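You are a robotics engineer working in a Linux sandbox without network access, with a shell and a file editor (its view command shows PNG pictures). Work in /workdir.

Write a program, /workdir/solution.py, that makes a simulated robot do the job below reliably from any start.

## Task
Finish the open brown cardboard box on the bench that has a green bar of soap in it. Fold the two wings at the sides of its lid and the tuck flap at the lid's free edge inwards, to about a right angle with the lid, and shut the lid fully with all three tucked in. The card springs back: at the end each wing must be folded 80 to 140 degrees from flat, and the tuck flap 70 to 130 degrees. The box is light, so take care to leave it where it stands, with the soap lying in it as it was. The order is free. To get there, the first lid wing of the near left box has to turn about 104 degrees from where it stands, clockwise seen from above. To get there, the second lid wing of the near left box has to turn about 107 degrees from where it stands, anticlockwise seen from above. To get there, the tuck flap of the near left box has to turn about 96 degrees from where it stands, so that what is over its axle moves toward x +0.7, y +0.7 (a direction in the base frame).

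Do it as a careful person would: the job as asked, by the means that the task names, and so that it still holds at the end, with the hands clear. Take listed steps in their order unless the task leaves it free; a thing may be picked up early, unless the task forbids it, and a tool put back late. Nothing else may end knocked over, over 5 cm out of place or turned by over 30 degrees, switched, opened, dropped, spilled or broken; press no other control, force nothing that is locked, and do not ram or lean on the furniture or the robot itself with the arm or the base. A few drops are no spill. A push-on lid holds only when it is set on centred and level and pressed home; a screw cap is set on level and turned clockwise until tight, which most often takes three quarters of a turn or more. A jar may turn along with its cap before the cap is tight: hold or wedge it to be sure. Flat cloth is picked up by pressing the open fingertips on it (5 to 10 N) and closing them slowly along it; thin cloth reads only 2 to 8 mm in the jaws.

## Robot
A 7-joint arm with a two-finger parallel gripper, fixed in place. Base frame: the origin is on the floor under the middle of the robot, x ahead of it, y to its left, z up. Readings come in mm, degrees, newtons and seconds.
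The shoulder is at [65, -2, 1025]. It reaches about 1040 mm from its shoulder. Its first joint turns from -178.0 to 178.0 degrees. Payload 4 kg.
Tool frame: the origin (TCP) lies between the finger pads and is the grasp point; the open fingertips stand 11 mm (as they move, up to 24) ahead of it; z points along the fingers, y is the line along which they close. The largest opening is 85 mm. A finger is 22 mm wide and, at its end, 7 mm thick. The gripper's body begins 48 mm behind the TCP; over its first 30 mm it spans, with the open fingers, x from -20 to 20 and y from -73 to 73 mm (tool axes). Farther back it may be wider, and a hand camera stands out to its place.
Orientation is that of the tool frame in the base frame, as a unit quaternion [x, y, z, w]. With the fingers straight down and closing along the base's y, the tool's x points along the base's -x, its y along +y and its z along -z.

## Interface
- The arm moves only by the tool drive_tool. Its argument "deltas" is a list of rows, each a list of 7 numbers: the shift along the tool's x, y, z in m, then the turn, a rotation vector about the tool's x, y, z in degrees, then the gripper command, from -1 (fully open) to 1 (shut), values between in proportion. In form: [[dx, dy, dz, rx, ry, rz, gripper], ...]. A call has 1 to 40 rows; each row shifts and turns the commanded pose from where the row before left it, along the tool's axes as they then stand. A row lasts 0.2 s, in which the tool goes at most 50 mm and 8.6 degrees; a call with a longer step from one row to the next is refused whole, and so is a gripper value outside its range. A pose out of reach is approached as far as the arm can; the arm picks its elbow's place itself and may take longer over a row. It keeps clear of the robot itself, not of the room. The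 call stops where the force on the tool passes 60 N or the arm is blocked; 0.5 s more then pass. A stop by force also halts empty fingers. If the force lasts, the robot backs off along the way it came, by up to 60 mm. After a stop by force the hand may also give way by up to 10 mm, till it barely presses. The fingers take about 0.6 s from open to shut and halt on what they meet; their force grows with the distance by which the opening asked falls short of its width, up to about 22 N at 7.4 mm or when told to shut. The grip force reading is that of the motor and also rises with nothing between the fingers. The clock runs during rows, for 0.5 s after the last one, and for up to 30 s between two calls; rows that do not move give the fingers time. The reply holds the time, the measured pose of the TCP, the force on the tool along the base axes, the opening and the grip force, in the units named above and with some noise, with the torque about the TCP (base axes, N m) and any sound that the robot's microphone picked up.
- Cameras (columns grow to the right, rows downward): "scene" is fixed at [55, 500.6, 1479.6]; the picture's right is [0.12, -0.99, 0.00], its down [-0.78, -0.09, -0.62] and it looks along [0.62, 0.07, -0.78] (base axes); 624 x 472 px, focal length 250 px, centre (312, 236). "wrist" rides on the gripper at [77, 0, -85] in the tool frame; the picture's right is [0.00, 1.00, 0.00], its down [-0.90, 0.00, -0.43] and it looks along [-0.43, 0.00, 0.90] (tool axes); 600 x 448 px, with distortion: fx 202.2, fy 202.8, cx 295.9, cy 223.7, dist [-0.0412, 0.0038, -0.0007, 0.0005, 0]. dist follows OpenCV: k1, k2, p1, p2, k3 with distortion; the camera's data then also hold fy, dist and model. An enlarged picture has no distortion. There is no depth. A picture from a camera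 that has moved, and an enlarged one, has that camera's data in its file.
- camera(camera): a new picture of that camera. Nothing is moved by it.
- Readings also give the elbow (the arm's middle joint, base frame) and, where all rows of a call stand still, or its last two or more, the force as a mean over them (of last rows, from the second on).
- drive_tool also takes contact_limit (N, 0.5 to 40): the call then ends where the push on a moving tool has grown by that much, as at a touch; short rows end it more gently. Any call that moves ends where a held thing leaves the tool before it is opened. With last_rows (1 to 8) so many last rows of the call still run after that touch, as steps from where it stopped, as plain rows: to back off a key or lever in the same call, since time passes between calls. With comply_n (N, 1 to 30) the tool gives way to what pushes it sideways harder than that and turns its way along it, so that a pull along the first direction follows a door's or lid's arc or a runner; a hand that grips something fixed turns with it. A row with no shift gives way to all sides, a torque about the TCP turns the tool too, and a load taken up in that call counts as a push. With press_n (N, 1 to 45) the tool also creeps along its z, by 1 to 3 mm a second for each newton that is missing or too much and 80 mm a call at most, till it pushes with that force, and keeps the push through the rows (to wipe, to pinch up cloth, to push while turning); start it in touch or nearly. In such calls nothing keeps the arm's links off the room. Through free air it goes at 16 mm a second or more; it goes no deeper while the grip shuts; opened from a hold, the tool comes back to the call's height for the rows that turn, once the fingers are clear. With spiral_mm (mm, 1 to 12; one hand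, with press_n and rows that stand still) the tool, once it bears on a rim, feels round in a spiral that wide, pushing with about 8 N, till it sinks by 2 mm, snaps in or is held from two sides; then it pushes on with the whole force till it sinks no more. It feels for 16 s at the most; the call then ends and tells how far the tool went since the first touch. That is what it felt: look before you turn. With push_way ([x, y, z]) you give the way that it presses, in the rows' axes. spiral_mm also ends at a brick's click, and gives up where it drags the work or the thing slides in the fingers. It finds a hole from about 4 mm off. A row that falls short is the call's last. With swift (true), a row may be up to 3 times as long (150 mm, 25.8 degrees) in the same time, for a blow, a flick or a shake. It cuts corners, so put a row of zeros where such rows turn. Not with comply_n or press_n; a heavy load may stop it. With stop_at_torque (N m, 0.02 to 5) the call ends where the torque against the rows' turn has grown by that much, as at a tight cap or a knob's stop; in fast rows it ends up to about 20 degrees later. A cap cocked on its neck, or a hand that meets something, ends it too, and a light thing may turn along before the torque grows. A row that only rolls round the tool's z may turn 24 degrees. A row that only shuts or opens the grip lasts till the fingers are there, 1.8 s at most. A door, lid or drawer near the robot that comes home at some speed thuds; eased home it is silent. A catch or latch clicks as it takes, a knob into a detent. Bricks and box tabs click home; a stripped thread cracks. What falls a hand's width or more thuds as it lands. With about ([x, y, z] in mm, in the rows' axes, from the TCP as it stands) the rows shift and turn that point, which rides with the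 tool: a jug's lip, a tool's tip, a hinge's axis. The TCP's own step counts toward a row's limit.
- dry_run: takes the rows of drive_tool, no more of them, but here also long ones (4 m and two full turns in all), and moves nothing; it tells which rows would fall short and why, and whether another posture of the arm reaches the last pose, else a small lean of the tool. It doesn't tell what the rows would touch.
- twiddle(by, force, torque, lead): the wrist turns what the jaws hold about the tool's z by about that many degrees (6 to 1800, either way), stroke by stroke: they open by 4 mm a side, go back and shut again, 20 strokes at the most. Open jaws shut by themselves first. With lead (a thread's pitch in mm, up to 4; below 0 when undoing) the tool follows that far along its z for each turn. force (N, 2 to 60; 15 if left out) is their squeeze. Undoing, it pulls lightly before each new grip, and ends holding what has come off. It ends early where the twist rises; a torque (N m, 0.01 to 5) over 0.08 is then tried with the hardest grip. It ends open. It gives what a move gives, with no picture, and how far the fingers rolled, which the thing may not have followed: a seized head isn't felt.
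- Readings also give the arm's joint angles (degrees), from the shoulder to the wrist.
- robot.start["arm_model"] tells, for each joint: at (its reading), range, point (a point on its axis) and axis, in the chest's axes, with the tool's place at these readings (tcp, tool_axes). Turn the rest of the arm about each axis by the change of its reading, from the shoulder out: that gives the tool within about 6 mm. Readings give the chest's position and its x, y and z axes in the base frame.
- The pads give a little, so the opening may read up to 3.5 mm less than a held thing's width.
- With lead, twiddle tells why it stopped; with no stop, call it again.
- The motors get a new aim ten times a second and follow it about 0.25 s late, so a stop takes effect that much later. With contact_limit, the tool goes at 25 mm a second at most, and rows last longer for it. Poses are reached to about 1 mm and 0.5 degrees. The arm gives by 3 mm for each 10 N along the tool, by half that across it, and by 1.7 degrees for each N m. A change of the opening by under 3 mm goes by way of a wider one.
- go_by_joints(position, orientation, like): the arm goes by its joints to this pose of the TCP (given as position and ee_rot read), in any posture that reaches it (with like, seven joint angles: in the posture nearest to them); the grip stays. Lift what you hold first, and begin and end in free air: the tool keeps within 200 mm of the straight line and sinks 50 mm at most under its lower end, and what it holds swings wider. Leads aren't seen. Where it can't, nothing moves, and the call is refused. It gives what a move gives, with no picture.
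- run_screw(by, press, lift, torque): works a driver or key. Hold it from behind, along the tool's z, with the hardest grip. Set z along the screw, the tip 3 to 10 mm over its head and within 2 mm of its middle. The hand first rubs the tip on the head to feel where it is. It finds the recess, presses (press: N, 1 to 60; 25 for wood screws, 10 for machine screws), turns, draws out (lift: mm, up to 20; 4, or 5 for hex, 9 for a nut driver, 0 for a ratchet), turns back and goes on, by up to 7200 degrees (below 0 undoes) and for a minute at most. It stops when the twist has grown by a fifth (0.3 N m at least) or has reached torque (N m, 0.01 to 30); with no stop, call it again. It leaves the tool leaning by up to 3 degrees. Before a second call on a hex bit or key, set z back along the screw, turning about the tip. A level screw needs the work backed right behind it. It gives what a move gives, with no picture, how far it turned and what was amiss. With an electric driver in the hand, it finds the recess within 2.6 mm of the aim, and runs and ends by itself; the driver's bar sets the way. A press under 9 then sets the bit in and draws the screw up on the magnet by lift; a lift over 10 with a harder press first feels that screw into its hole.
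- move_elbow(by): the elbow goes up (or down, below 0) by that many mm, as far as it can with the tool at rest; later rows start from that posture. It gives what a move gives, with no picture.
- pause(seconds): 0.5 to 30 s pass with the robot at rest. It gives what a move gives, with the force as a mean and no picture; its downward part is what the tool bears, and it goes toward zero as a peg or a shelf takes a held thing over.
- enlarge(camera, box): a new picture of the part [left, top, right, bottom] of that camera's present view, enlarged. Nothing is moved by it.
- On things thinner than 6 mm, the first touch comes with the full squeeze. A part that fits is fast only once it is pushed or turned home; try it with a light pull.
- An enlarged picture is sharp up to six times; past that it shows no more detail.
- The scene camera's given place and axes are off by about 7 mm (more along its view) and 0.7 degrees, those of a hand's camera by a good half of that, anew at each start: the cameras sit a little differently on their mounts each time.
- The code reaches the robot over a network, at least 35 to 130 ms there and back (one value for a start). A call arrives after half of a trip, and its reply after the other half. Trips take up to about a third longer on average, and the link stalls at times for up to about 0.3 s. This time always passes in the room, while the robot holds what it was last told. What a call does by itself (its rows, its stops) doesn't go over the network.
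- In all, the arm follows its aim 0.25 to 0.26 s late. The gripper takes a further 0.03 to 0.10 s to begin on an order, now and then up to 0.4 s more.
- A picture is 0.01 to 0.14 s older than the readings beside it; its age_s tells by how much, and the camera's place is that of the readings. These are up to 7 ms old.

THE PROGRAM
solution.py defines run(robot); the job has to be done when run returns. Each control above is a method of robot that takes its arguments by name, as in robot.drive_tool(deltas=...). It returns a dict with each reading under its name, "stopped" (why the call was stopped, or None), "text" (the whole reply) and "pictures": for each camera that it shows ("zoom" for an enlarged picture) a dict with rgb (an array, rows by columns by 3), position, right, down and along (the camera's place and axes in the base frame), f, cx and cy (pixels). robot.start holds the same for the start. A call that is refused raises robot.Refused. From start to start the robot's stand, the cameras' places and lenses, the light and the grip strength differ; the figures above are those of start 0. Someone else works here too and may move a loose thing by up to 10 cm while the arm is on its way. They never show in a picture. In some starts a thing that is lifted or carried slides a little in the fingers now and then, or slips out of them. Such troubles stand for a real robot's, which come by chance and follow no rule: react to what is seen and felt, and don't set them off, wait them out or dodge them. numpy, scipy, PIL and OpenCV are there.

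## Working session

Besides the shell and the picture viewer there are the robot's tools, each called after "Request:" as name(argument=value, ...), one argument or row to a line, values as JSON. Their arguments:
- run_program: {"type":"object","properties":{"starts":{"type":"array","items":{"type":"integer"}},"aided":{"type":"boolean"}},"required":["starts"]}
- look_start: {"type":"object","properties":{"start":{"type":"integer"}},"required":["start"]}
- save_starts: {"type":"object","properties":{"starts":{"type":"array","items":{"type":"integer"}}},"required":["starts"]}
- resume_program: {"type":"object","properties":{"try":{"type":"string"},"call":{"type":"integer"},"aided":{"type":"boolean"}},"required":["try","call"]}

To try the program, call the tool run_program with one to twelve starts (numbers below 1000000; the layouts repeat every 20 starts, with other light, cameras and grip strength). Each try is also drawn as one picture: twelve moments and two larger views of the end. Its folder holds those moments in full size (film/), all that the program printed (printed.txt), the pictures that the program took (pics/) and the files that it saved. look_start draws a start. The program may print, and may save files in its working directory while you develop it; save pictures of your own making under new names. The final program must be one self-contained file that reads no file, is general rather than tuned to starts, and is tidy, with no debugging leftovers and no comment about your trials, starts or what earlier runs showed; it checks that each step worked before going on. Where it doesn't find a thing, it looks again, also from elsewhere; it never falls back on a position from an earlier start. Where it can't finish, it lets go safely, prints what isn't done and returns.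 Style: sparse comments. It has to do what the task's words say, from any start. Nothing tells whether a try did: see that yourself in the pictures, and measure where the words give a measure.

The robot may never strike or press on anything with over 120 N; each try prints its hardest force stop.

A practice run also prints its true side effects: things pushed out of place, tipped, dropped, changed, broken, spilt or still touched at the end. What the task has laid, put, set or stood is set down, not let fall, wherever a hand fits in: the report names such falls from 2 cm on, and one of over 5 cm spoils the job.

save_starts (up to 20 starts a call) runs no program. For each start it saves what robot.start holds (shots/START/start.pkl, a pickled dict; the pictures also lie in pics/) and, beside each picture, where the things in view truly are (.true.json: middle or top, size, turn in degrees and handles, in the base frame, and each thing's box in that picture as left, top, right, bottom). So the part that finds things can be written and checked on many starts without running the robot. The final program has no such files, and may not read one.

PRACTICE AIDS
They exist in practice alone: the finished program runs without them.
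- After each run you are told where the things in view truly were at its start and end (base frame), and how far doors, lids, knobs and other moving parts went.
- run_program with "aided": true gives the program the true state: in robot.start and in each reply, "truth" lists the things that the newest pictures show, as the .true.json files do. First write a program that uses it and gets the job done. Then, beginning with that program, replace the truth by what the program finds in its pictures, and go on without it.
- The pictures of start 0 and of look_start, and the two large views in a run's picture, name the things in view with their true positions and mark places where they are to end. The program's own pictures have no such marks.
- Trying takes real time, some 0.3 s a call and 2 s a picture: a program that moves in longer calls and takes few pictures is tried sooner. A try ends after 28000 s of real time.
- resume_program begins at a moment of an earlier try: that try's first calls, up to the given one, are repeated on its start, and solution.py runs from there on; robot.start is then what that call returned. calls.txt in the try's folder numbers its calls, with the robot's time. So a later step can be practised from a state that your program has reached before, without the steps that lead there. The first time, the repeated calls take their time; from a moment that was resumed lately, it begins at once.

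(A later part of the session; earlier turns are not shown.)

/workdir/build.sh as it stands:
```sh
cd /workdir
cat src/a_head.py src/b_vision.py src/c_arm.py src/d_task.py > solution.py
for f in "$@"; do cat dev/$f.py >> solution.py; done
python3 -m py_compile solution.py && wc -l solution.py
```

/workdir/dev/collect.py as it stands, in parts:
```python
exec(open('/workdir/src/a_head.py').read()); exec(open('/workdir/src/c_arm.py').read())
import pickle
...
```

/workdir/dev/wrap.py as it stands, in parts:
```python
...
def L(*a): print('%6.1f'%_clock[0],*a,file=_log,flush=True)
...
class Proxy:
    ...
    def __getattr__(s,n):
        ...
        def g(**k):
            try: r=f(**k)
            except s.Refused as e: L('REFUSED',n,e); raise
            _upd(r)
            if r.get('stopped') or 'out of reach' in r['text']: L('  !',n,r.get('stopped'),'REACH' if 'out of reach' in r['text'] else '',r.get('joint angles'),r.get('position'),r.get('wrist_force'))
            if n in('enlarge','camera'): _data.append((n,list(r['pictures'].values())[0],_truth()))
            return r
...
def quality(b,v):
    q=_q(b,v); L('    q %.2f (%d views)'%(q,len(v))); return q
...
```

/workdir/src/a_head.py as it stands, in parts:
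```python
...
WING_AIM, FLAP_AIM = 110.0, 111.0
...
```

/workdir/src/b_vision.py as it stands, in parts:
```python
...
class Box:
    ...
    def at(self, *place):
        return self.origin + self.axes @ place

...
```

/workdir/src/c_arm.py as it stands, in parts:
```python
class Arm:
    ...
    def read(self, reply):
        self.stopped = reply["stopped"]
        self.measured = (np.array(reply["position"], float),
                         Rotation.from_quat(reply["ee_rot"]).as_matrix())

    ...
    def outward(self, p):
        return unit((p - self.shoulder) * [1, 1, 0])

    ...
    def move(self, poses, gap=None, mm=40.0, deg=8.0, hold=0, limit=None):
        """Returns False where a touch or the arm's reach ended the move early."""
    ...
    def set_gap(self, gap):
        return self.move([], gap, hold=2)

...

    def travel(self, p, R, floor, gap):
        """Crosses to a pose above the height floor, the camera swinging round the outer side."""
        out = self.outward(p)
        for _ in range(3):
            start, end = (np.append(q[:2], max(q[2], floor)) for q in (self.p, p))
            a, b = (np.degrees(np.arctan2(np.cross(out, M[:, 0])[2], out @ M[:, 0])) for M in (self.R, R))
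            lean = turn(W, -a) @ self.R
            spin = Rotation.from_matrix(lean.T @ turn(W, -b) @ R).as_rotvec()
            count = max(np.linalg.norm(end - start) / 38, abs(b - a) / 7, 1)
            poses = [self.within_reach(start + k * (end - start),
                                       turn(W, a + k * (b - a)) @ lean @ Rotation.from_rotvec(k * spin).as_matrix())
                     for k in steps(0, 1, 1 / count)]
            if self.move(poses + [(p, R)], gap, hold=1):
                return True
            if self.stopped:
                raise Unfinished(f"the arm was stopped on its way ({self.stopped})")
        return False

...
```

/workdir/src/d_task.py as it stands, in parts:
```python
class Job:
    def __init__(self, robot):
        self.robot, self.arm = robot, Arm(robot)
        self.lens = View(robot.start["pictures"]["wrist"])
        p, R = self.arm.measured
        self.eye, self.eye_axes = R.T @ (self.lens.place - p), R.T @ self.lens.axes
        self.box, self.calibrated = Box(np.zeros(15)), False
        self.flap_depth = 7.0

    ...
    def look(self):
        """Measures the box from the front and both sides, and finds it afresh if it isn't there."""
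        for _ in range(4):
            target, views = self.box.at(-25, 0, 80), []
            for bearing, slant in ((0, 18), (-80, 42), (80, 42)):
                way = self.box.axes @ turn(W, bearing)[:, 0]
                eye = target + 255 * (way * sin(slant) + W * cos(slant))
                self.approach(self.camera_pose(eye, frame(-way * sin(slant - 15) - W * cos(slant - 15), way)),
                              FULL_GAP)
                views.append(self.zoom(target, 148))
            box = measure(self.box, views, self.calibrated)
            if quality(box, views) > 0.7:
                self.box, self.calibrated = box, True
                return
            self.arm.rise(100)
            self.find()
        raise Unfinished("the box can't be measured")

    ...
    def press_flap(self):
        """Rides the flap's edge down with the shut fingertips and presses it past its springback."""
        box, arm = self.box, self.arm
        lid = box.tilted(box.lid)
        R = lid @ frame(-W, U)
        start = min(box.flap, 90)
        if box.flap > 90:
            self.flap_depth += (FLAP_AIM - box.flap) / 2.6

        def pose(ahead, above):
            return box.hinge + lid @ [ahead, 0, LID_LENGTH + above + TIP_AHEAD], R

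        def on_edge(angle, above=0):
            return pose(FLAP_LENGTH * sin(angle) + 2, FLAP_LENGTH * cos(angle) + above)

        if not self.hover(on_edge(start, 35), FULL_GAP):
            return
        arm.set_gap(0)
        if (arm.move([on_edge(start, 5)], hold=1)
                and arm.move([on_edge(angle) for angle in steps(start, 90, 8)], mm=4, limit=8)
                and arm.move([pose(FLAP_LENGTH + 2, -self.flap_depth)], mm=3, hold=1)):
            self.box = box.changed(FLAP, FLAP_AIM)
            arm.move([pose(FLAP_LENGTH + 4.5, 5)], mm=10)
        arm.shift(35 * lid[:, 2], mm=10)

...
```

Request:
run_program(
  starts=[1,2,3,5],
  aided=true,
)

```text
start 1: the program ran to its end; ended at 283 s after 114 calls; force stops 0; side effects: box was pushed out of place; picture: runs/013_start1/film.png
truly, at the start (base frame, mm): first lid wing of the near left box middle [428.0, 480.0, 819.0], turned to 6.0 degrees (shut 90.0, open 0.0); second lid wing of the near left box middle [550.0, 357.0, 819.0], turned to 3.0 degrees (shut 90.0, open 0.0); tuck flap of the near left box middle [482.0, 412.0, 884.0], turned to 4.0 degrees (shut 90.0, open 0.0); lid of the near left box middle [488.0, 417.0, 823.0], turned to -8.0 degrees (shut 90.0, open -10.0); back wall of the near left box middle [493.0, 422.0, 748.0], turned to 90.0 degrees (shut 90.0, open 0.0); first side wall of the near left box middle [479.0, 511.0, 748.0], turned to 90.5 degrees (shut 90.0, open 0.0); bar of soap middle [530.0, 460.0, 736.0], turned -45.0 degrees; rim fold of the near left box middle [567.0, 496.0, 775.0], turned to 90.0 degrees (shut 90.0, open 0.0); cardboard box middle [530.0, 460.0, 721.0], turned 45.0 degrees; second side wall of the near left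 box middle [581.0, 409.0, 748.0], turned to 90.5 degrees (shut 90.0, open 0.0)
truly, at the end (base frame, mm): first lid wing of the near left box middle [408.0, 541.0, 758.0], turned to 108.7 degrees (shut 90.0, open 0.0); tuck flap of the near left box middle [487.0, 561.0, 762.0], turned to 111.2 degrees (shut 90.0, open 0.0); lid of the near left box middle [469.0, 519.0, 775.0], turned to 89.1 degrees (shut 90.0, open -10.0); rim fold of the near left box middle [490.0, 569.0, 775.0], turned to 89.9 degrees (shut 90.0, open 0.0); first side wall of the near left box middle [403.0, 550.0, 748.0], turned to 89.1 degrees (shut 90.0, open 0.0); first back ear of the near left box middle [402.0, 496.0, 748.0], turned to 93.5 degrees (shut 90.0, open 0.0); first front ear of the near left box middle [443.0, 589.0, 749.0], turned to 88.9 degrees (shut 90.0, open 0.0); back wall of the near left box middle [449.0, 473.0, 748.0], turned to 90.9 degrees (shut 90.0, open 0.0); locking flap of the near left box middle [489.0, 566.0, 748.0], turned to 89.9 degrees (shut 90.0, open 0.0); front wall of the near left box middle [491.0, 571.0, 748.0], turned to 89.6 degrees (shut 90.0, open 0.0); cardboard box middle [470.0, 521.0, 721.0], turned 67.0 degrees; second side wall of the near left box middle [536.0, 493.0, 748.0], turned to 89.1 degrees (shut 90.0, open 0.0); first side wall of the spare box middle [161.0, 716.0, 748.0], turned to 89.1 degrees (shut 90.0, open 0.0); lid of the spare box middle [112.0, 769.0, 775.0], turned to 90.0 degrees (shut 90.0, open -10.0); back wall of the spare box middle [147.0, 805.0, 748.0], turned to 90.0 degrees (shut 90.0, open 0.0)
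truly, parts that move: first lid wing of the near left box turns from 90 (shut) to 0 (open) degrees: 6 at the start, 6 to 108.7 on the way, 108.7 at the end; second lid wing of the near left box turns from 90 (shut) to 0 (open) degrees: 3 at the start, 3 to 108 on the way, 108 at the end; tuck flap of the near left box turns from 90 (shut) to 0 (open) degrees: 4 at the start, 2.8 to 122.3 on the way, 111.2 at the end; lid of the near left box turns from 90 (shut) to -10 (open) degrees: -8 at the start, -14.6 to 89.1 on the way, 89.1 at the end; back wall of the near left box turns from 90 (shut) to 0 (open) degrees: 90 at the start, 88.7 to 91 on the way, 90.9 at the end; first side wall of the near left box turns from 90 (shut) to 0 (open) degrees: 90.5 at the start, 89.1 to 90.5 on the way, 89.1 at the end; rim fold of the near left box turns from 90 (shut) to 0 (open) degrees: 90 at the start, 89.9 to 90.5 on the way, 89.9 at the end; second side wall of the near left box turns from 90 (shut) to 0 (open) degrees: 90.5 at the start, 89.1 to 90.5 on the way, 89.1 at the end
The box is shut, with its wings and tuck flap inside.

start 2: the program ran to its end; ended at 309 s after 124 calls; force stops 0; side effects: none; picture: runs/013_start2/film.png
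truly, at the start (base frame, mm): first lid wing of the near left box middle [464.0, 445.0, 819.0], turned to 6.0 degrees (shut 90.0, open 0.0); second lid wing of the near left box middle [585.0, 322.0, 819.0], turned to 3.0 degrees (shut 90.0, open 0.0); tuck flap of the near left box middle [517.0, 376.0, 884.0], turned to 4.0 degrees (shut 90.0, open 0.0); lid of the near left box middle [523.0, 382.0, 823.0], turned to -8.0 degrees (shut 90.0, open -10.0); back wall of the near left box middle [528.0, 387.0, 748.0], turned to 90.0 degrees (shut 90.0, open 0.0)
truly, at the end (base frame, mm): first lid wing of the near left box middle [554.0, 475.0, 758.0], turned to 109.1 degrees (shut 90.0, open 0.0); tuck flap of the near left box middle [624.0, 432.0, 762.0], turned to 105.0 degrees (shut 90.0, open 0.0); lid of the near left box middle [580.0, 416.0, 775.0], turned to 89.1 degrees (shut 90.0, open -10.0); rim fold of the near left box middle [630.0, 434.0, 775.0], turned to 89.9 degrees (shut 90.0, open 0.0); first side wall of the near left box middle [557.0, 485.0, 748.0], turned to 89.1 degrees (shut 90.0, open 0.0); first back ear of the near left box middle [517.0, 449.0, 748.0], turned to 92.9 degrees (shut 90.0, open 0.0); first front ear of the near left box middle [613.0, 483.0, 749.0], turned to 88.9 degrees (shut 90.0, open 0.0); locking flap of the near left box middle [628.0, 433.0, 748.0], turned to 89.9 degrees (shut 90.0, open 0.0); back wall of the near left box middle [532.0, 399.0, 748.0], turned to 90.9 degrees (shut 90.0, open 0.0); front wall of the near left box middle [632.0, 435.0, 748.0], turned to 89.6 degrees (shut 90.0, open 0.0); cardboard box middle [582.0, 417.0, 721.0], turned 20.0 degrees; second side wall of the near left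 box middle [607.0, 348.0, 748.0], turned to 89.1 degrees (shut 90.0, open 0.0)
truly, parts that move: first lid wing of the near left box turns from 90 (shut) to 0 (open) degrees: 6 at the start, 6 to 109.1 on the way, 109.1 at the end; second lid wing of the near left box turns from 90 (shut) to 0 (open) degrees: 3 at the start, 3 to 110 on the way, 110 at the end; tuck flap of the near left box turns from 90 (shut) to 0 (open) degrees: 4 at the start, 1.7 to 116.3 on the way, 105 at the end; lid of the near left box turns from 90 (shut) to -10 (open) degrees: -8 at the start, -11.4 to 89.1 on the way, 89.1 at the end; back wall of the near left box turns from 90 (shut) to 0 (open) degrees: 90 at the start, 86.1 to 91 on the way, 90.9 at the end; rim fold of the near left box turns from 90 (shut) to 0 (open) degrees: 90 at the start, 89.9 to 90.5 on the way, 89.9 at the end; first side wall of the near left box turns from 90 (shut) to 0 (open) degrees: 90.5 at the start, 89.1 to 90.5 on the way, 89.1 at the end; second side wall of the near left box turns from 90 (shut) to 0 (open) degrees: 90.5 at the start, 89.1 to 90.5 on the way, 89.1 at the end
The box is shut, with its wings and tuck flap inside.

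start 3: the program ran to its end; ended at 266 s after 105 calls; force stops 0; side effects: none; picture: runs/013_start3/film.png
truly, at the start (base frame, mm): first lid wing of the near left box middle [499.0, 409.0, 819.0], turned to 6.0 degrees (shut 90.0, open 0.0); second lid wing of the near left box middle [620.0, 287.0, 819.0], turned to 3.0 degrees (shut 90.0, open 0.0); tuck flap of the near left box middle [553.0, 341.0, 884.0], turned to 4.0 degrees (shut 90.0, open 0.0); lid of the near left box middle [558.0, 347.0, 823.0], turned to -8.0 degrees (shut 90.0, open -10.0)
truly, at the end (base frame, mm): first lid wing of the near left box middle [545.0, 429.0, 758.0], turned to 106.9 degrees (shut 90.0, open 0.0); tuck flap of the near left box middle [626.0, 419.0, 762.0], turned to 114.8 degrees (shut 90.0, open 0.0); lid of the near left box middle [595.0, 387.0, 775.0], turned to 89.1 degrees (shut 90.0, open -10.0); rim fold of the near left box middle [632.0, 426.0, 775.0], turned to 89.9 degrees (shut 90.0, open 0.0); first side wall of the near left box middle [544.0, 438.0, 748.0], turned to 89.1 degrees (shut 90.0, open 0.0); first back ear of the near left box middle [525.0, 388.0, 748.0], turned to 92.9 degrees (shut 90.0, open 0.0); first front ear of the near left box middle [595.0, 461.0, 749.0], turned to 89.1 degrees (shut 90.0, open 0.0); back wall of the near left box middle [560.0, 350.0, 748.0], turned to 90.9 degrees (shut 90.0, open 0.0); locking flap of the near left box middle [631.0, 424.0, 748.0], turned to 89.9 degrees (shut 90.0, open 0.0); front wall of the near left box middle [634.0, 427.0, 748.0], turned to 89.4 degrees (shut 90.0, open 0.0); cardboard box middle [597.0, 388.0, 721.0], turned 46.0 degrees;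 second side wall of the near left box middle [650.0, 338.0, 748.0], turned to 89.1 degrees (shut 90.0, open 0.0)
truly, parts that move: first lid wing of the near left box turns from 90 (shut) to 0 (open) degrees: 6 at the start, 6 to 108.6 on the way, 106.9 at the end; second lid wing of the near left box turns from 90 (shut) to 0 (open) degrees: 3 at the start, 3 to 126.5 on the way, 125.4 at the end; tuck flap of the near left box turns from 90 (shut) to 0 (open) degrees: 4 at the start, -29.9 to 124.9 on the way, 114.8 at the end; lid of the near left box turns from 90 (shut) to -10 (open) degrees: -8 at the start, -18.8 to 89.1 on the way, 89.1 at the end; rim fold of the near left box turns from 90 (shut) to 0 (open) degrees: 90 at the start, 89.9 to 90 on the way, 89.9 at the end; second side wall of the near left box turns from 90 (shut) to 0 (open) degrees: 90.5 at the start, 89.1 to 90.5 on the way, 89.1 at the end; back wall of the near left box turns from 90 (shut) to 0 (open) degrees: 90 at the start, 85.6 to 91 on the way, 90.9 at the end; locking flap of the near left box turns from 90 (shut) to 0 (open) degrees: 90 at the start, 89.9 to 90 on the way, 89.9 at the end
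The box is shut, with its wings and tuck flap inside.

start 5: the program ran to its end; ended at 287 s after 129 calls; force stops 0; side effects: none; picture: runs/013_start5/film.png
truly, at the start (base frame, mm): first lid wing of the near left box middle [464.0, 445.0, 819.0], turned to 6.0 degrees (shut 90.0, open 0.0); second lid wing of the near left box middle [585.0, 322.0, 819.0], turned to 3.0 degrees (shut 90.0, open 0.0); tuck flap of the near left box middle [517.0, 376.0, 884.0], turned to 4.0 degrees (shut 90.0, open 0.0); lid of the near left box middle [523.0, 382.0, 823.0], turned to -8.0 degrees (shut 90.0, open -10.0); back wall of the near left box middle [528.0, 387.0, 748.0], turned to 90.0 degrees (shut 90.0, open 0.0); first side wall of the near left box middle [515.0, 475.0, 748.0], turned to 90.5 degrees (shut 90.0, open 0.0); bar of soap middle [566.0, 424.0, 736.0], turned -45.0 degrees; rim fold of the near left box middle [602.0, 461.0, 775.0], turned to 90.0 degrees (shut 90.0, open 0.0); cardboard box middle [566.0, 424.0, 721.0], turned 45.0 degrees; second side wall of the near left box middle [616.0, 374.0, 748.0], turned to 90.5 degrees (shut 90.0, open 0.0)
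truly, at the end (base frame, mm): first lid wing of the near left box middle [486.0, 436.0, 821.0], turned to 110.1 degrees (shut 90.0, open 0.0); second lid wing of the near left box middle [577.0, 344.0, 821.0], turned to 109.8 degrees (shut 90.0, open 0.0); tuck flap of the near left box middle [522.0, 380.0, 875.0], turned to 85.5 degrees (shut 90.0, open 0.0); lid of the near left box middle [519.0, 378.0, 823.0], turned to -9.2 degrees (shut 90.0, open -10.0); rim fold of the near left box middle [600.0, 458.0, 775.0], turned to 90.0 degrees (shut 90.0, open 0.0); first side wall of the near left box middle [512.0, 473.0, 748.0], turned to 90.1 degrees (shut 90.0, open 0.0); first back ear of the near left box middle [491.0, 423.0, 748.0], turned to 90.0 degrees (shut 90.0, open 0.0); first front ear of the near left box middle [563.0, 495.0, 749.0], turned to 89.7 degrees (shut 90.0, open 0.0); back wall of the near left box middle [525.0, 384.0, 748.0], turned to 89.1 degrees (shut 90.0, open 0.0); locking flap of the near left box middle [598.0, 456.0, 748.0], turned to 90.0 degrees (shut 90.0, open 0.0); front wall of the near left box middle [601.0, 460.0, 748.0], turned to 89.9 degrees (shut 90.0, open 0.0); bar of soap middle [563.0, 422.0, 736.0], turned -45.0 degrees; second back ear of the near left box middle [564.0, 349.0, 748.0], turned to 90.0 degrees (shut 90.0, open 0.0); second side wall of the near left box middle [614.0, 371.0, 748.0], turned to 90.1 degrees (shut 90.0, open 0.0); cardboard box middle [563.0, 422.0, 721.0], turned 45.0 degrees; tab pair of the near left box middle [598.0, 456.0, 722.0], slid to -0.0 (shut 0.0, open 2.0)
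truly, parts that move: first lid wing of the near left box turns from 90 (shut) to 0 (open) degrees: 6 at the start, 6 to 110.1 on the way, 110.1 at the end; second lid wing of the near left box turns from 90 (shut) to 0 (open) degrees: 3 at the start, 3 to 109.8 on the way, 109.8 at the end; tuck flap of the near left box turns from 90 (shut) to 0 (open) degrees: 4 at the start, 3.1 to 95.6 on the way, 85.5 at the end; lid of the near left box turns from 90 (shut) to -10 (open) degrees: -8 at the start, -16.6 to -7.9 on the way, -9.2 at the end; back wall of the near left box turns from 90 (shut) to 0 (open) degrees: 90 at the start, 88.2 to 90.3 on the way, 89.1 at the end; first side wall of the near left box turns from 90 (shut) to 0 (open) degrees: 90.5 at the start, 90.1 to 90.5 on the way, 90.1 at the end; rim fold of the near left box turns from 90 (shut) to 0 (open) degrees: 90 at the start, 90 to 90 on the way, 90 at the end; second side wall of the near left box turns from 90 (shut) to 0 (open) degrees: 90.5 at the start, 90.1 to 90.5 on the way, 90.1 at the end
The box is not finished: folding the tuck flap did not work.
```

```bash
cd /workdir && for s in 1 2 3 5; do grep -v " q 0.[89]" runs/013_start$s/log.txt | sed -E 's/seen \[ *[-0-9.]+ +[-0-9.]+ +[-0-9.]+/seen [/; s/ +/ /g; s/stopped in row.*got//' | cut -c1-150; done
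```

```text
 0.0 start 1
 0.0 find
 9.5 seen [ 45.2 0.1 -8.3 1.6 3.7 1.3] err [ 4.2 6.4 8.1 0.2 0.1 -0.3 -2.4 -2.3 -1.7]
 27.4 seen [ 45.1 -0.2 -8.1 2.4 5. 2.4] err [ 0.7 -0.5 -0.5 0.1 -0.2 -0.1 -1.6 -1. -0.6]
 27.4 DRAG 0 90 20
 44.0 fold_wing 1
 47.3 q 0.15 (1 views)
 47.3 HOVER FAILED
 61.7 q 0.14 (3 views)
 68.8 find
 75.7 seen [ 65.6 1. -8.7 -0.8 3. 0.8] err [-0. -1.8 -0.5 -0.4 1.7 0.5 -4.8 -3. -2.2]
 91.0 seen [ 65.7 0.1 -9.3 2.1 5.4 2.5] err [ 0.1 -1.4 -0.5 -0.3 0.8 -0.1 -1.9 -0.6 -0.5]
 91.0 fold_wing 1
 123.6 seen [ 66.8 0.2 -8.1 0.8 106.8 2.1] err [-0.1 -0.8 -0.6 -0.2 0.6 -0.2 -2.1 -0. -0.9]
 123.6 fold_wing -1
 161.9 seen [ 67. -0.4 -8.5 1.6 107.1 106.9] err [ 0.2 -1.2 -0.7 -0. -0.3 0.1 -1.2 -0.6 -0.1]
 161.9 start_flap
 191.7 seen [ 66.9 -0.9 -11.3 14.1 107.6 107.4] err [-0. -0.5 -0.7 -0.1 0.4 0. -1.5 -0.4 0.1]
 191.7 press_flap
 222.6 seen [ 67. -1.2 -12.1 110.5 107.5 107.5] err [-0.1 -0.6 -0.6 -0. 0.1 -0.5 -0.8 -0.9 -0.1]
 222.6 FAULT lid only to 55
 249.5 seen [ 66.9 0.5 44.3 109.6 108.6 108.3] err [-0.2 -0.5 -0.7 -0.1 -0.3 -0.4 -1.5 0. 0.5]
 249.5 shut_lid
 268.9 ! drive_tool  [52.4, 51.1, 6.3, 79.7, -25.9, 28.3, 38.1] [480.3, 545.3, 801.7] [0.2, -0.4, 1.0]
 283.1 seen [ 66.9 0.3 88.8 109.6 108.6 108.3] err [ 0.1 0.3 -0.7 -0.1 -0.6 -1.2 -1.6 -0.1 0.3]
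 0.0 start 2
 0.0 find
 9.9 seen [ 45.1 -0.2 -8.4 2.1 4. 1.1] err [ 3. 5.3 1.2 0.1 -0.2 -0.4 -1.9 -2. -1.9]
 9.9 DRAG 30 60 0
 44.7 q 0.09 (3 views)
 53.1 find
 59.6 seen [ 45. 0.5 -9.8 4.1 6.8 4.1] err [ 0.3 3. 0.3 -0. 1.5 -0.1 0.1 0.8 1.1]
 76.5 seen [ 44.9 -0.4 -9.9 1.8 5.3 2.3] err [-0.3 -0.3 -0.4 -0.1 0.6 -0.2 -2.2 -0.7 -0.7]
 76.5 fold_wing 1
 108.8 seen [ 45.6 -0.9 -10.8 0.9 107.5 2. ] err [ 0. -0.5 -0.5 -0.4 0.7 -0.4 -1.5 0.4 -1. ]
 108.8 fold_wing -1
 145.8 seen [ 45.1 -1.5 -10.2 0.3 107.7 107.7] err [-0.3 -0.3 -0.7 0.1 -0.5 0.1 -1.4 -0.3 -0.2]
 145.8 start_flap
 177.4 seen [ 44.8 -2.6 -13.1 11.6 108.5 108.7] err [ 0. -0.3 -0.5 -0.2 0.3 -0.1 -1.5 0.1 0.1]
 177.4 DRAG -30 -80 -25
 196.0 press_flap
 199.9 q 0.21 (1 views)
 199.9 HOVER FAILED
 212.9 q 0.14 (3 views)
 222.3 find
 229.5 seen [ 19.7 0.4 -11.4 12.4 110.3 110.4] err [-1.6 0.2 -0.5 -0.3 1.8 -0.3 -1.3 1.5 1. ]
 245.7 seen [ 19.7 -0.9 -11.2 12.5 109. 109.6] err [-1. 0. -0.5 -0.3 0.5 -0.1 -1.2 0.2 0.2]
 245.7 press_flap
 276.6 seen [ 19.7 -0.7 -12.1 105.5 108.5 110. ] err [-0.1 0.1 -0.3 -0.3 0.4 -0.5 0.2 -0.4 0.2]
 276.6 shut_lid
 294.0 ! drive_tool  [57.3, 54.2, 29.6, 78.9, -28.7, 30.3, -1.8] [606.3, 424.5, 801.8] [-0.5, -1.1, 1.3]
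 308.7 seen [ 19.8 0.3 87.5 105.5 108.5 110. ] err [ 0.4 -0.6 -0.1 -0.2 -0.6 -2.5 0.5 -0.6 -0. ]
 0.0 start 3
 0.0 find
 11.8 seen [ 45.7 0.1 -8.6 3.6 4.6 1.7] err [-0.9 -0.2 -9.8 0.7 0.1 -0.6 -0.4 -1.4 -1.3]
 28.6 seen [ 45.5 0.1 -8.2 2.6 5.4 2.4] err [ 0.1 0.4 -1.6 0.5 0.1 -0.2 -1.4 -0.6 -0.6]
 28.6 FAULT wing to 55
 28.6 fold_wing 1
 59.8 seen [ 44.7 0.6 -5.8 3.5 51.9 2.8] err [ 0.2 0.2 -1.6 0.7 -0.2 -0.1 -0.5 -0.1 -0.2]
 59.8 fold_wing 1
 94.5 seen [ 44.7 -0.8 -9. 3.1 108.9 2.7] err [ 0.1 0. -1.5 0.7 0.3 -0. -0.9 0.3 -0.3]
 94.5 FAULT wing to 140
 94.5 fold_wing -1
 134.2 seen [ 46.2 -3.9 -15.5 -1.7 107.4 126.8] err [ 0.3 0.3 -1.4 0.2 -0.1 -0.2 -0.5 -0.3 0.3]
 134.2 FAULT flap back
 169.1 seen [ 46.6 -3.6 -15.1 -16.7 107. 126.1] err [-0.7 0. -1.4 0.6 0.3 -0.4 0.5 -0.5 -0.1]
 169.1 start_flap
 201.9 seen [ 47. -1.8 -11.3 17. 107.3 126.1] err [-0.4 0.3 -1.6 -0. 0. 0.1 -0.4 0. 0.1]
 201.9 press_flap
 233.2 seen [ 47. -1.1 -11.8 112.9 106.9 125.7] err [-0.4 0.3 -1.4 1. 0.2 -0.2 -0.9 -0.2 0. ]
 233.2 shut_lid
 251.2 ! drive_tool  [66.0, 68.6, 69.9, 81.9, -87.7, 62.1, 64.1] [614.7, 407.0, 801.8] [-0.5, -0.5, 1.5]
 265.9 seen [ 46.9 0.6 87.7 112.9 106.9 125.7] err [ 0.2 0.6 -1.5 0.9 -0.3 -2.3 -1.9 0. 0.3]
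 0.0 start 5
 0.0 find
 16.0 seen [ 44.7 0.1 -8.4 1.6 3.7 1. ] err [ 1.3 3.5 5.6 -0.3 0.1 -0.4 -2.4 -2.3 -2. ]
 34.3 seen [ 44.8 -0.2 -8.1 2.2 5.5 2.5] err [-0.7 0.6 -0.8 -0.2 -0.2 -0.1 -1.8 -0.5 -0.5]
 34.3 fold_wing 1
 67.1 seen [ 45.4 0.1 -8.1 0.5 109.2 2.3] err [ 0.1 -0.2 -0.7 -0.6 0.2 -0.1 -2.9 1. -0.7]
 67.1 fold_wing -1
 104.5 seen [ 44.5 -1. -8.1 1.9 109.1 108.8] err [ 0. 0.2 -0.9 -0.5 -0.7 0.1 -1.2 0. 0. ]
 104.5 start_flap
 136.5 seen [ 44.6 -1.5 -10.6 14.3 109.5 109. ] err [ 0.2 0.2 -0.9 -0.4 -0.6 0.1 -1.5 0.1 -0.1]
 136.5 press_flap
 166.5 seen [ 44.6 -1.5 -11.9 86.5 109.2 109.1] err [ 0.1 0.1 -0.8 -0.4 -0.2 -0.6 0.9 -0.6 -0.3]
 166.5 press_flap
 195.2 seen [ 44.6 -1.8 -11.7 86.8 109.3 109.1] err [ 0.1 0. -0.9 -0.4 -0.3 -0.5 0.9 -0.6 -0.4]
 195.2 press_flap
 223.3 seen [ 44.6 -1.7 -11.8 86.3 109.6 109.1] err [ 0. 0.2 -0.7 -0.4 -0.2 -0.6 0.9 -0.4 -0.5]
 223.3 press_flap
 252.5 seen [ 44.6 -1.4 -11.1 85.4 109.7 109.7] err [ 0.1 0.1 -0.6 -0.4 -0.2 -0.5 -0.1 -0.4 0. ]
 252.5 press_flap
 280.6 seen [ 44.7 -1.1 -10.6 86.6 110.1 109.4] err [ 0.1 0. -0.5 -0.3 -0.2 -0.5 1.1 -0. -0.4]
 280.6 let_go
```

```bash
cd /workdir && python3 - <<'E'
s=open('/workdir/src/d_task.py').read()
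s=s.replace("self.flap_depth = 7.0","self.flap_depth = 7.6")
s=s.replace("""        if box.flap > 90:
            self.flap_depth += (FLAP_AIM - box.flap) / 2.6
""","")
s=s.replace("""        arm.set_gap(0)
        if (arm.move([on_edge""","""        if box.flap > 75:
            self.flap_depth = min(self.flap_depth + (FLAP_AIM - box.flap) / 3, 14)
        arm.set_gap(0)
        if (arm.move([on_edge""")
s=s.replace("""            target, views = self.box.at(-25, 0, 80), []
""","""            self.arm.raise_elbow()
            target, views = self.box.at(-25, 0, 80), []
""")
s=s.replace("if quality(box, views) > 0.7:","if quality(box, views) > 0.62:")
open('/workdir/src/d_task.py','w').write(s)
s=open('/workdir/src/c_arm.py').read()
s=s.replace("""        self.stopped = reply["stopped"]
""","""        self.stopped, self.elbow = reply["stopped"], np.array(reply["elbow"])
""")
s=s.replace("    def travel(self",'''    def raise_elbow(self):
        out = self.outward(self.p - self.hand * self.R[:, 2])
        if abs(np.cross(out, self.elbow - self.shoulder)[2]) > 40:
            self.read(self.robot.move_elbow(by=150))

    def travel(self''')
open('/workdir/src/c_arm.py','w').write(s)
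s=open('/workdir/dev/wrap.py').read()
s=s.replace("            if n in('enlarge'","            if n=='move_elbow': L('  elbow',r['joint angles'],r['text'][:90])\n            if n in('enlarge'")
open('/workdir/dev/wrap.py','w').write(s)
E
cat > dev/logs.sh <<'E'
for d in /workdir/runs/$1_*; do echo "== $d"; grep -v " q 0.[89]" $d/log.txt | sed -E 's/seen \[ *[-0-9.]+ +[-0-9.]+ +[-0-9.]+/seen [/; s/ +/ /g; s/stopped in row.*got//' | cut -c1-150; done
E
sh build.sh wrap fault
```

```text
801 solution.py
```

Request:
run_program(
  starts=[5,3],
  aided=true,
)

```text
start 5: the program ran to its end; ended at 243 s after 109 calls; force stops 0; side effects: none; picture: runs/014_start5/film.png
truly, at the start (base frame, mm): first lid wing of the near left box middle [464.0, 445.0, 819.0], turned to 6.0 degrees (shut 90.0, open 0.0); second lid wing of the near left box middle [585.0, 322.0, 819.0], turned to 3.0 degrees (shut 90.0, open 0.0); tuck flap of the near left box middle [517.0, 376.0, 884.0], turned to 4.0 degrees (shut 90.0, open 0.0); lid of the near left box middle [523.0, 382.0, 823.0], turned to -8.0 degrees (shut 90.0, open -10.0); back wall of the near left box middle [528.0, 387.0, 748.0], turned to 90.0 degrees (shut 90.0, open 0.0); first side wall of the near left box middle [515.0, 475.0, 748.0], turned to 90.5 degrees (shut 90.0, open 0.0); bar of soap middle [566.0, 424.0, 736.0], turned -45.0 degrees; rim fold of the near left box middle [602.0, 461.0, 775.0], turned to 90.0 degrees (shut 90.0, open 0.0); cardboard box middle [566.0, 424.0, 721.0], turned 45.0 degrees; second side wall of the near left box middle [616.0, 374.0, 748.0], turned to 90.5 degrees (shut 90.0, open 0.0)
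truly, at the end (base frame, mm): first lid wing of the near left box middle [514.0, 463.0, 758.0], turned to 109.7 degrees (shut 90.0, open 0.0); tuck flap of the near left box middle [595.0, 453.0, 762.0], turned to 107.8 degrees (shut 90.0, open 0.0); lid of the near left box middle [563.0, 420.0, 775.0], turned to 89.1 degrees (shut 90.0, open -10.0); rim fold of the near left box middle [601.0, 458.0, 775.0], turned to 89.9 degrees (shut 90.0, open 0.0); first side wall of the near left box middle [513.0, 473.0, 748.0], turned to 89.1 degrees (shut 90.0, open 0.0); first back ear of the near left box middle [492.0, 423.0, 748.0], turned to 92.6 degrees (shut 90.0, open 0.0); first front ear of the near left box middle [564.0, 495.0, 749.0], turned to 89.2 degrees (shut 90.0, open 0.0); back wall of the near left box middle [527.0, 384.0, 748.0], turned to 90.9 degrees (shut 90.0, open 0.0); locking flap of the near left box middle [599.0, 456.0, 748.0], turned to 89.9 degrees (shut 90.0, open 0.0); front wall of the near left box middle [602.0, 459.0, 748.0], turned to 89.4 degrees (shut 90.0, open 0.0); cardboard box middle [564.0, 422.0, 721.0], turned 45.0 degrees; second side wall of the near left box middle [615.0, 370.0, 748.0], turned to 89.1 degrees (shut 90.0, open 0.0)
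truly, parts that move: first lid wing of the near left box turns from 90 (shut) to 0 (open) degrees: 6 at the start, 6 to 109.7 on the way, 109.7 at the end; second lid wing of the near left box turns from 90 (shut) to 0 (open) degrees: 3 at the start, 3 to 109.8 on the way, 109.8 at the end; tuck flap of the near left box turns from 90 (shut) to 0 (open) degrees: 4 at the start, 2.7 to 118.9 on the way, 107.8 at the end; lid of the near left box turns from 90 (shut) to -10 (open) degrees: -8 at the start, -12.4 to 89.1 on the way, 89.1 at the end; back wall of the near left box turns from 90 (shut) to 0 (open) degrees: 90 at the start, 84.2 to 91 on the way, 90.9 at the end; first side wall of the near left box turns from 90 (shut) to 0 (open) degrees: 90.5 at the start, 89.1 to 90.5 on the way, 89.1 at the end; rim fold of the near left box turns from 90 (shut) to 0 (open) degrees: 90 at the start, 89.9 to 90 on the way, 89.9 at the end; second side wall of the near left box turns from 90 (shut) to 0 (open) degrees: 90.5 at the start, 89.1 to 90.5 on the way, 89.1 at the end
The box is shut, with its wings and tuck flap inside.

start 3: the program ran to its end; ended at 260 s after 109 calls; force stops 0; side effects: none; picture: runs/014_start3/film.png
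truly, at the start (base frame, mm): first lid wing of the near left box middle [499.0, 409.0, 819.0], turned to 6.0 degrees (shut 90.0, open 0.0); second lid wing of the near left box middle [620.0, 287.0, 819.0], turned to 3.0 degrees (shut 90.0, open 0.0); tuck flap of the near left box middle [553.0, 341.0, 884.0], turned to 4.0 degrees (shut 90.0, open 0.0); lid of the near left box middle [558.0, 347.0, 823.0], turned to -8.0 degrees (shut 90.0, open -10.0)
truly, at the end (base frame, mm): first lid wing of the near left box middle [546.0, 425.0, 758.0], turned to 110.3 degrees (shut 90.0, open 0.0); tuck flap of the near left box middle [626.0, 418.0, 763.0], turned to 116.7 degrees (shut 90.0, open 0.0); lid of the near left box middle [596.0, 385.0, 775.0], turned to 89.2 degrees (shut 90.0, open -10.0); rim fold of the near left box middle [632.0, 425.0, 775.0], turned to 89.9 degrees (shut 90.0, open 0.0); first side wall of the near left box middle [544.0, 436.0, 748.0], turned to 89.1 degrees (shut 90.0, open 0.0); first back ear of the near left box middle [525.0, 385.0, 748.0], turned to 93.1 degrees (shut 90.0, open 0.0); first front ear of the near left box middle [594.0, 460.0, 749.0], turned to 89.1 degrees (shut 90.0, open 0.0); back wall of the near left box middle [562.0, 348.0, 748.0], turned to 90.9 degrees (shut 90.0, open 0.0); locking flap of the near left box middle [631.0, 423.0, 748.0], turned to 89.9 degrees (shut 90.0, open 0.0); front wall of the near left box middle [634.0, 426.0, 748.0], turned to 89.5 degrees (shut 90.0, open 0.0); cardboard box middle [598.0, 387.0, 721.0], turned 48.0 degrees; second side wall of the near left box middle [651.0, 338.0, 748.0], turned to 89.1 degrees (shut 90.0, open 0.0)
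truly, parts that move: first lid wing of the near left box turns from 90 (shut) to 0 (open) degrees: 6 at the start, 6 to 110.5 on the way, 110.3 at the end; second lid wing of the near left box turns from 90 (shut) to 0 (open) degrees: 3 at the start, 3 to 125.2 on the way, 123 at the end; tuck flap of the near left box turns from 90 (shut) to 0 (open) degrees: 4 at the start, -29.6 to 125.9 on the way, 116.7 at the end; lid of the near left box turns from 90 (shut) to -10 (open) degrees: -8 at the start, -16.4 to 89.2 on the way, 89.2 at the end; rim fold of the near left box turns from 90 (shut) to 0 (open) degrees: 90 at the start, 89.9 to 90.1 on the way, 89.9 at the end; second side wall of the near left box turns from 90 (shut) to 0 (open) degrees: 90.5 at the start, 89.1 to 90.5 on the way, 89.1 at the end; back wall of the near left box turns from 90 (shut) to 0 (open) degrees: 90 at the start, 85.4 to 91 on the way, 90.9 at the end; locking flap of the near left box turns from 90 (shut) to 0 (open) degrees: 90 at the start, 89.9 to 90.1 on the way, 89.9 at the end
The box is shut, with its wings and tuck flap inside.
```

```bash
cd /workdir && sh dev/logs.sh 014 | grep -v "fold_wing\|find"
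```

```text
== /workdir/runs/014_start3
 0.0 start 3
 11.7 seen [ 45.7 0.1 -8.4 3.1 4.4 1.6] err [-1. -0.1 -9.8 0.7 0.1 -0.4 -0.9 -1.6 -1.4]
 16.6 ! move_elbow None REACH [48.9, 33.2, 23.4, 71.3, -15.3, 64.2, 10.6] [551.3, 356.0, 1008.0] [-0.1, -0.4, -0.8]
 16.6 elbow [48.9, 33.2, 23.4, 71.3, -15.3, 64.2, 10.6] clock: 16.6
position: [551.3, 356.0, 1008.0]
ee_rot: [0.944, 0.307, 0.116, -0.036]
wrist_f
 28.8 seen [ 45.4 0.1 -8.2 2.3 5.4 2.3] err [ 0.1 0.4 -1.4 0.4 0.1 -0.2 -1.7 -0.6 -0.7]
 28.8 FAULT wing to 55
 46.9 ! move_elbow None REACH [54.8, 54.3, 18.4, 42.8, -2.8, 92.0, 38.8] [503.0, 418.2, 937.1] [-0.2, -0.7, 0.3]
 46.9 elbow [54.8, 54.3, 18.4, 42.8, -2.8, 92.0, 38.8] clock: 46.9
position: [503.0, 418.2, 937.1]
ee_rot: [0.751, 0.649, -0.062, 0.107]
wrist_fo
 60.0 seen [ 45. 0.6 -6.2 3. 50.3 2.6] err [ 0.3 0.3 -1.4 0. -0.1 -0.2 -1. -1.1 -0.4]
 93.0 seen [ 45.1 -0.4 -8. 2.6 110.8 2.8] err [ 0.5 0.1 -1.2 0.1 -0.1 -0. -1.4 0.7 -0.2]
 93.0 FAULT wing to 140
 118.8 ! move_elbow None REACH [43.7, 50.5, 15.3, 50.6, 2.9, 81.9, 58.0] [593.7, 319.3, 937.3] [-0.3, -0.1, -0.3]
 118.8 elbow [43.7, 50.5, 15.3, 50.6, 2.9, 81.9, 58.0] clock: 118.8
position: [593.7, 319.3, 937.3]
ee_rot: [0.688, 0.714, -0.044, 0.12]
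wrist_fo
 132.5 seen [ 47. -3.8 -15.9 1.1 109.7 125.1] err [-0.1 -0.3 -1.4 0. 0.2 -0.3 -1. -0.5 0.1]
 132.5 FAULT flap back
 151.4 ! move_elbow None REACH [3.0, 26.2, -26.1, 125.9, 27.0, -13.1, 85.9] [507.8, 287.6, 920.1] [0.1, 0.2, 0.3]
 151.4 elbow [3.0, 26.2, -26.1, 125.9, 27.0, -13.1, 85.9] clock: 151.4
position: [507.8, 287.6, 920.1]
ee_rot: [0.339, 0.859, 0.357, 0.141]
wrist_fo
 165.7 seen [ 47.5 -3.9 -16.1 -22.4 109.7 124.2] err [-0.1 -0.1 -1.1 0.5 0.1 -0.6 -5.4 -0.6 -0.3]
 165.7 start_flap
 198.2 seen [ 48.1 -1.6 -11.1 16.4 110.3 124. ] err [-0.5 -0.3 -1.3 0.1 0.1 0.1 -0.9 -0. 0.2]
 198.2 press_flap
 227.8 seen [ 48. -1.4 -11.7 114. 110.6 123.1] err [-0.4 -0.3 -1.1 0. 0.2 -0.3 -1.4 0.2 -0.3]
 227.8 shut_lid
 245.1 ! drive_tool  [40.4, 51.1, 12.9, 80.8, -34.5, 28.8, 41.4] [614.9, 405.8, 801.7] [1.1, 0.3, -0.1]
 259.6 seen [ 48.1 0.7 88. 114. 110.6 123.1] err [-0.1 0.1 -0.9 0.1 -0.2 -2.1 -2.7 0.3 0.1]
== /workdir/runs/014_start5
 0.0 start 5
 15.5 seen [ 44.7 0.1 -8.4 1.7 3.8 1. ] err [ 1.4 3.4 5.6 -0.3 0.1 -0.4 -2.3 -2.2 -2. ]
 21.4 ! move_elbow None REACH [35.9, 33.2, -7.7, 68.0, 4.9, 65.2, -3.1] [525.5, 395.2, 1017.6] [-0.4, -0.1, -0.9]
 21.4 elbow [35.9, 33.2, -7.7, 68.0, 4.9, 65.2, -3.1] clock: 21.4
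position: [525.5, 395.2, 1017.6]
ee_rot: [0.932, 0.342, 0.114, -0.043]
wrist_f
 33.5 seen [ 44.8 -0.3 -8.1 2.4 5.4 2.5] err [-0.9 0.5 0.4 -0.2 -0.3 -0.1 -1.6 -0.6 -0.5]
 64.7 seen [ 45.2 -0.4 -8.3 1.1 108.6 2.8] err [-0.8 -0.3 0.5 0.2 -0.3 -0.1 -1.9 0.7 -0.2]
 100.3 seen [ 44.8 -0.8 -7.7 1.1 108.9 108.9] err [-0.3 0.3 0.5 -0.2 -0.5 0.1 -1.6 0.2 0.2]
 100.3 start_flap
 130.0 seen [ 44.7 -2.7 -10.2 11.1 109.2 109.1] err [-0.2 -0. 0.3 -0.3 -0.2 -0.1 -1.3 0.2 0.1]
 130.0 press_flap
 147.1 ! move_elbow None REACH [49.7, 37.4, 19.7, 75.5, -15.9, 59.3, 16.8] [522.7, 380.6, 939.8] [-0.2, -0.2, 0.8]
 147.1 elbow [49.7, 37.4, 19.7, 75.5, -15.9, 59.3, 16.8] clock: 147.1
position: [522.7, 380.6, 939.8]
ee_rot: [0.921, 0.379, 0.082, -0.034]
wrist_f
 159.7 seen [ 44.7 -1.9 -13.1 84.3 109.2 109.3] err [-0.4 -0.1 0.5 -0.3 0.2 -0.6 0.4 -0.1 0. ]
 159.7 press_flap
 176.3 ! move_elbow None REACH [45.0, 34.4, 10.8, 80.5, -9.8, 53.0, 13.5] [518.1, 376.2, 939.8] [-0.8, -0.2, 0.8]
 176.3 elbow [45.0, 34.4, 10.8, 80.5, -9.8, 53.0, 13.5] clock: 176.3
position: [518.1, 376.2, 939.8]
ee_rot: [0.918, 0.381, 0.105, -0.042]
wrist_f
 189.1 seen [ 44.6 -2.4 -12.6 107.4 109.5 109.2] err [-0.2 -0.1 0.4 -0.4 -0.1 -0.5 -0.6 0.1 -0.3]
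 189.1 FAULT lid only to 88
 216.5 seen [ 44.8 0.7 82.5 107.4 109.5 109.2] err [ 0. 0.1 0.6 -0.2 -0.1 -1.2 -0.2 -0.1 -0.5]
 216.5 shut_lid
 228.3 ! drive_tool  [43.9, 50.2, 8.9, 82.3, -21.8, 24.9, 23.1] [582.4, 440.1, 801.8] [0.2, -0.4, 1.5]
 242.6 seen [ 44.7 0.3 87.8 107.4 109.5 109.2] err [-0.1 -0.3 0.6 -0.3 -0.6 -2.2 -0.4 -0.2 -0.6]
```

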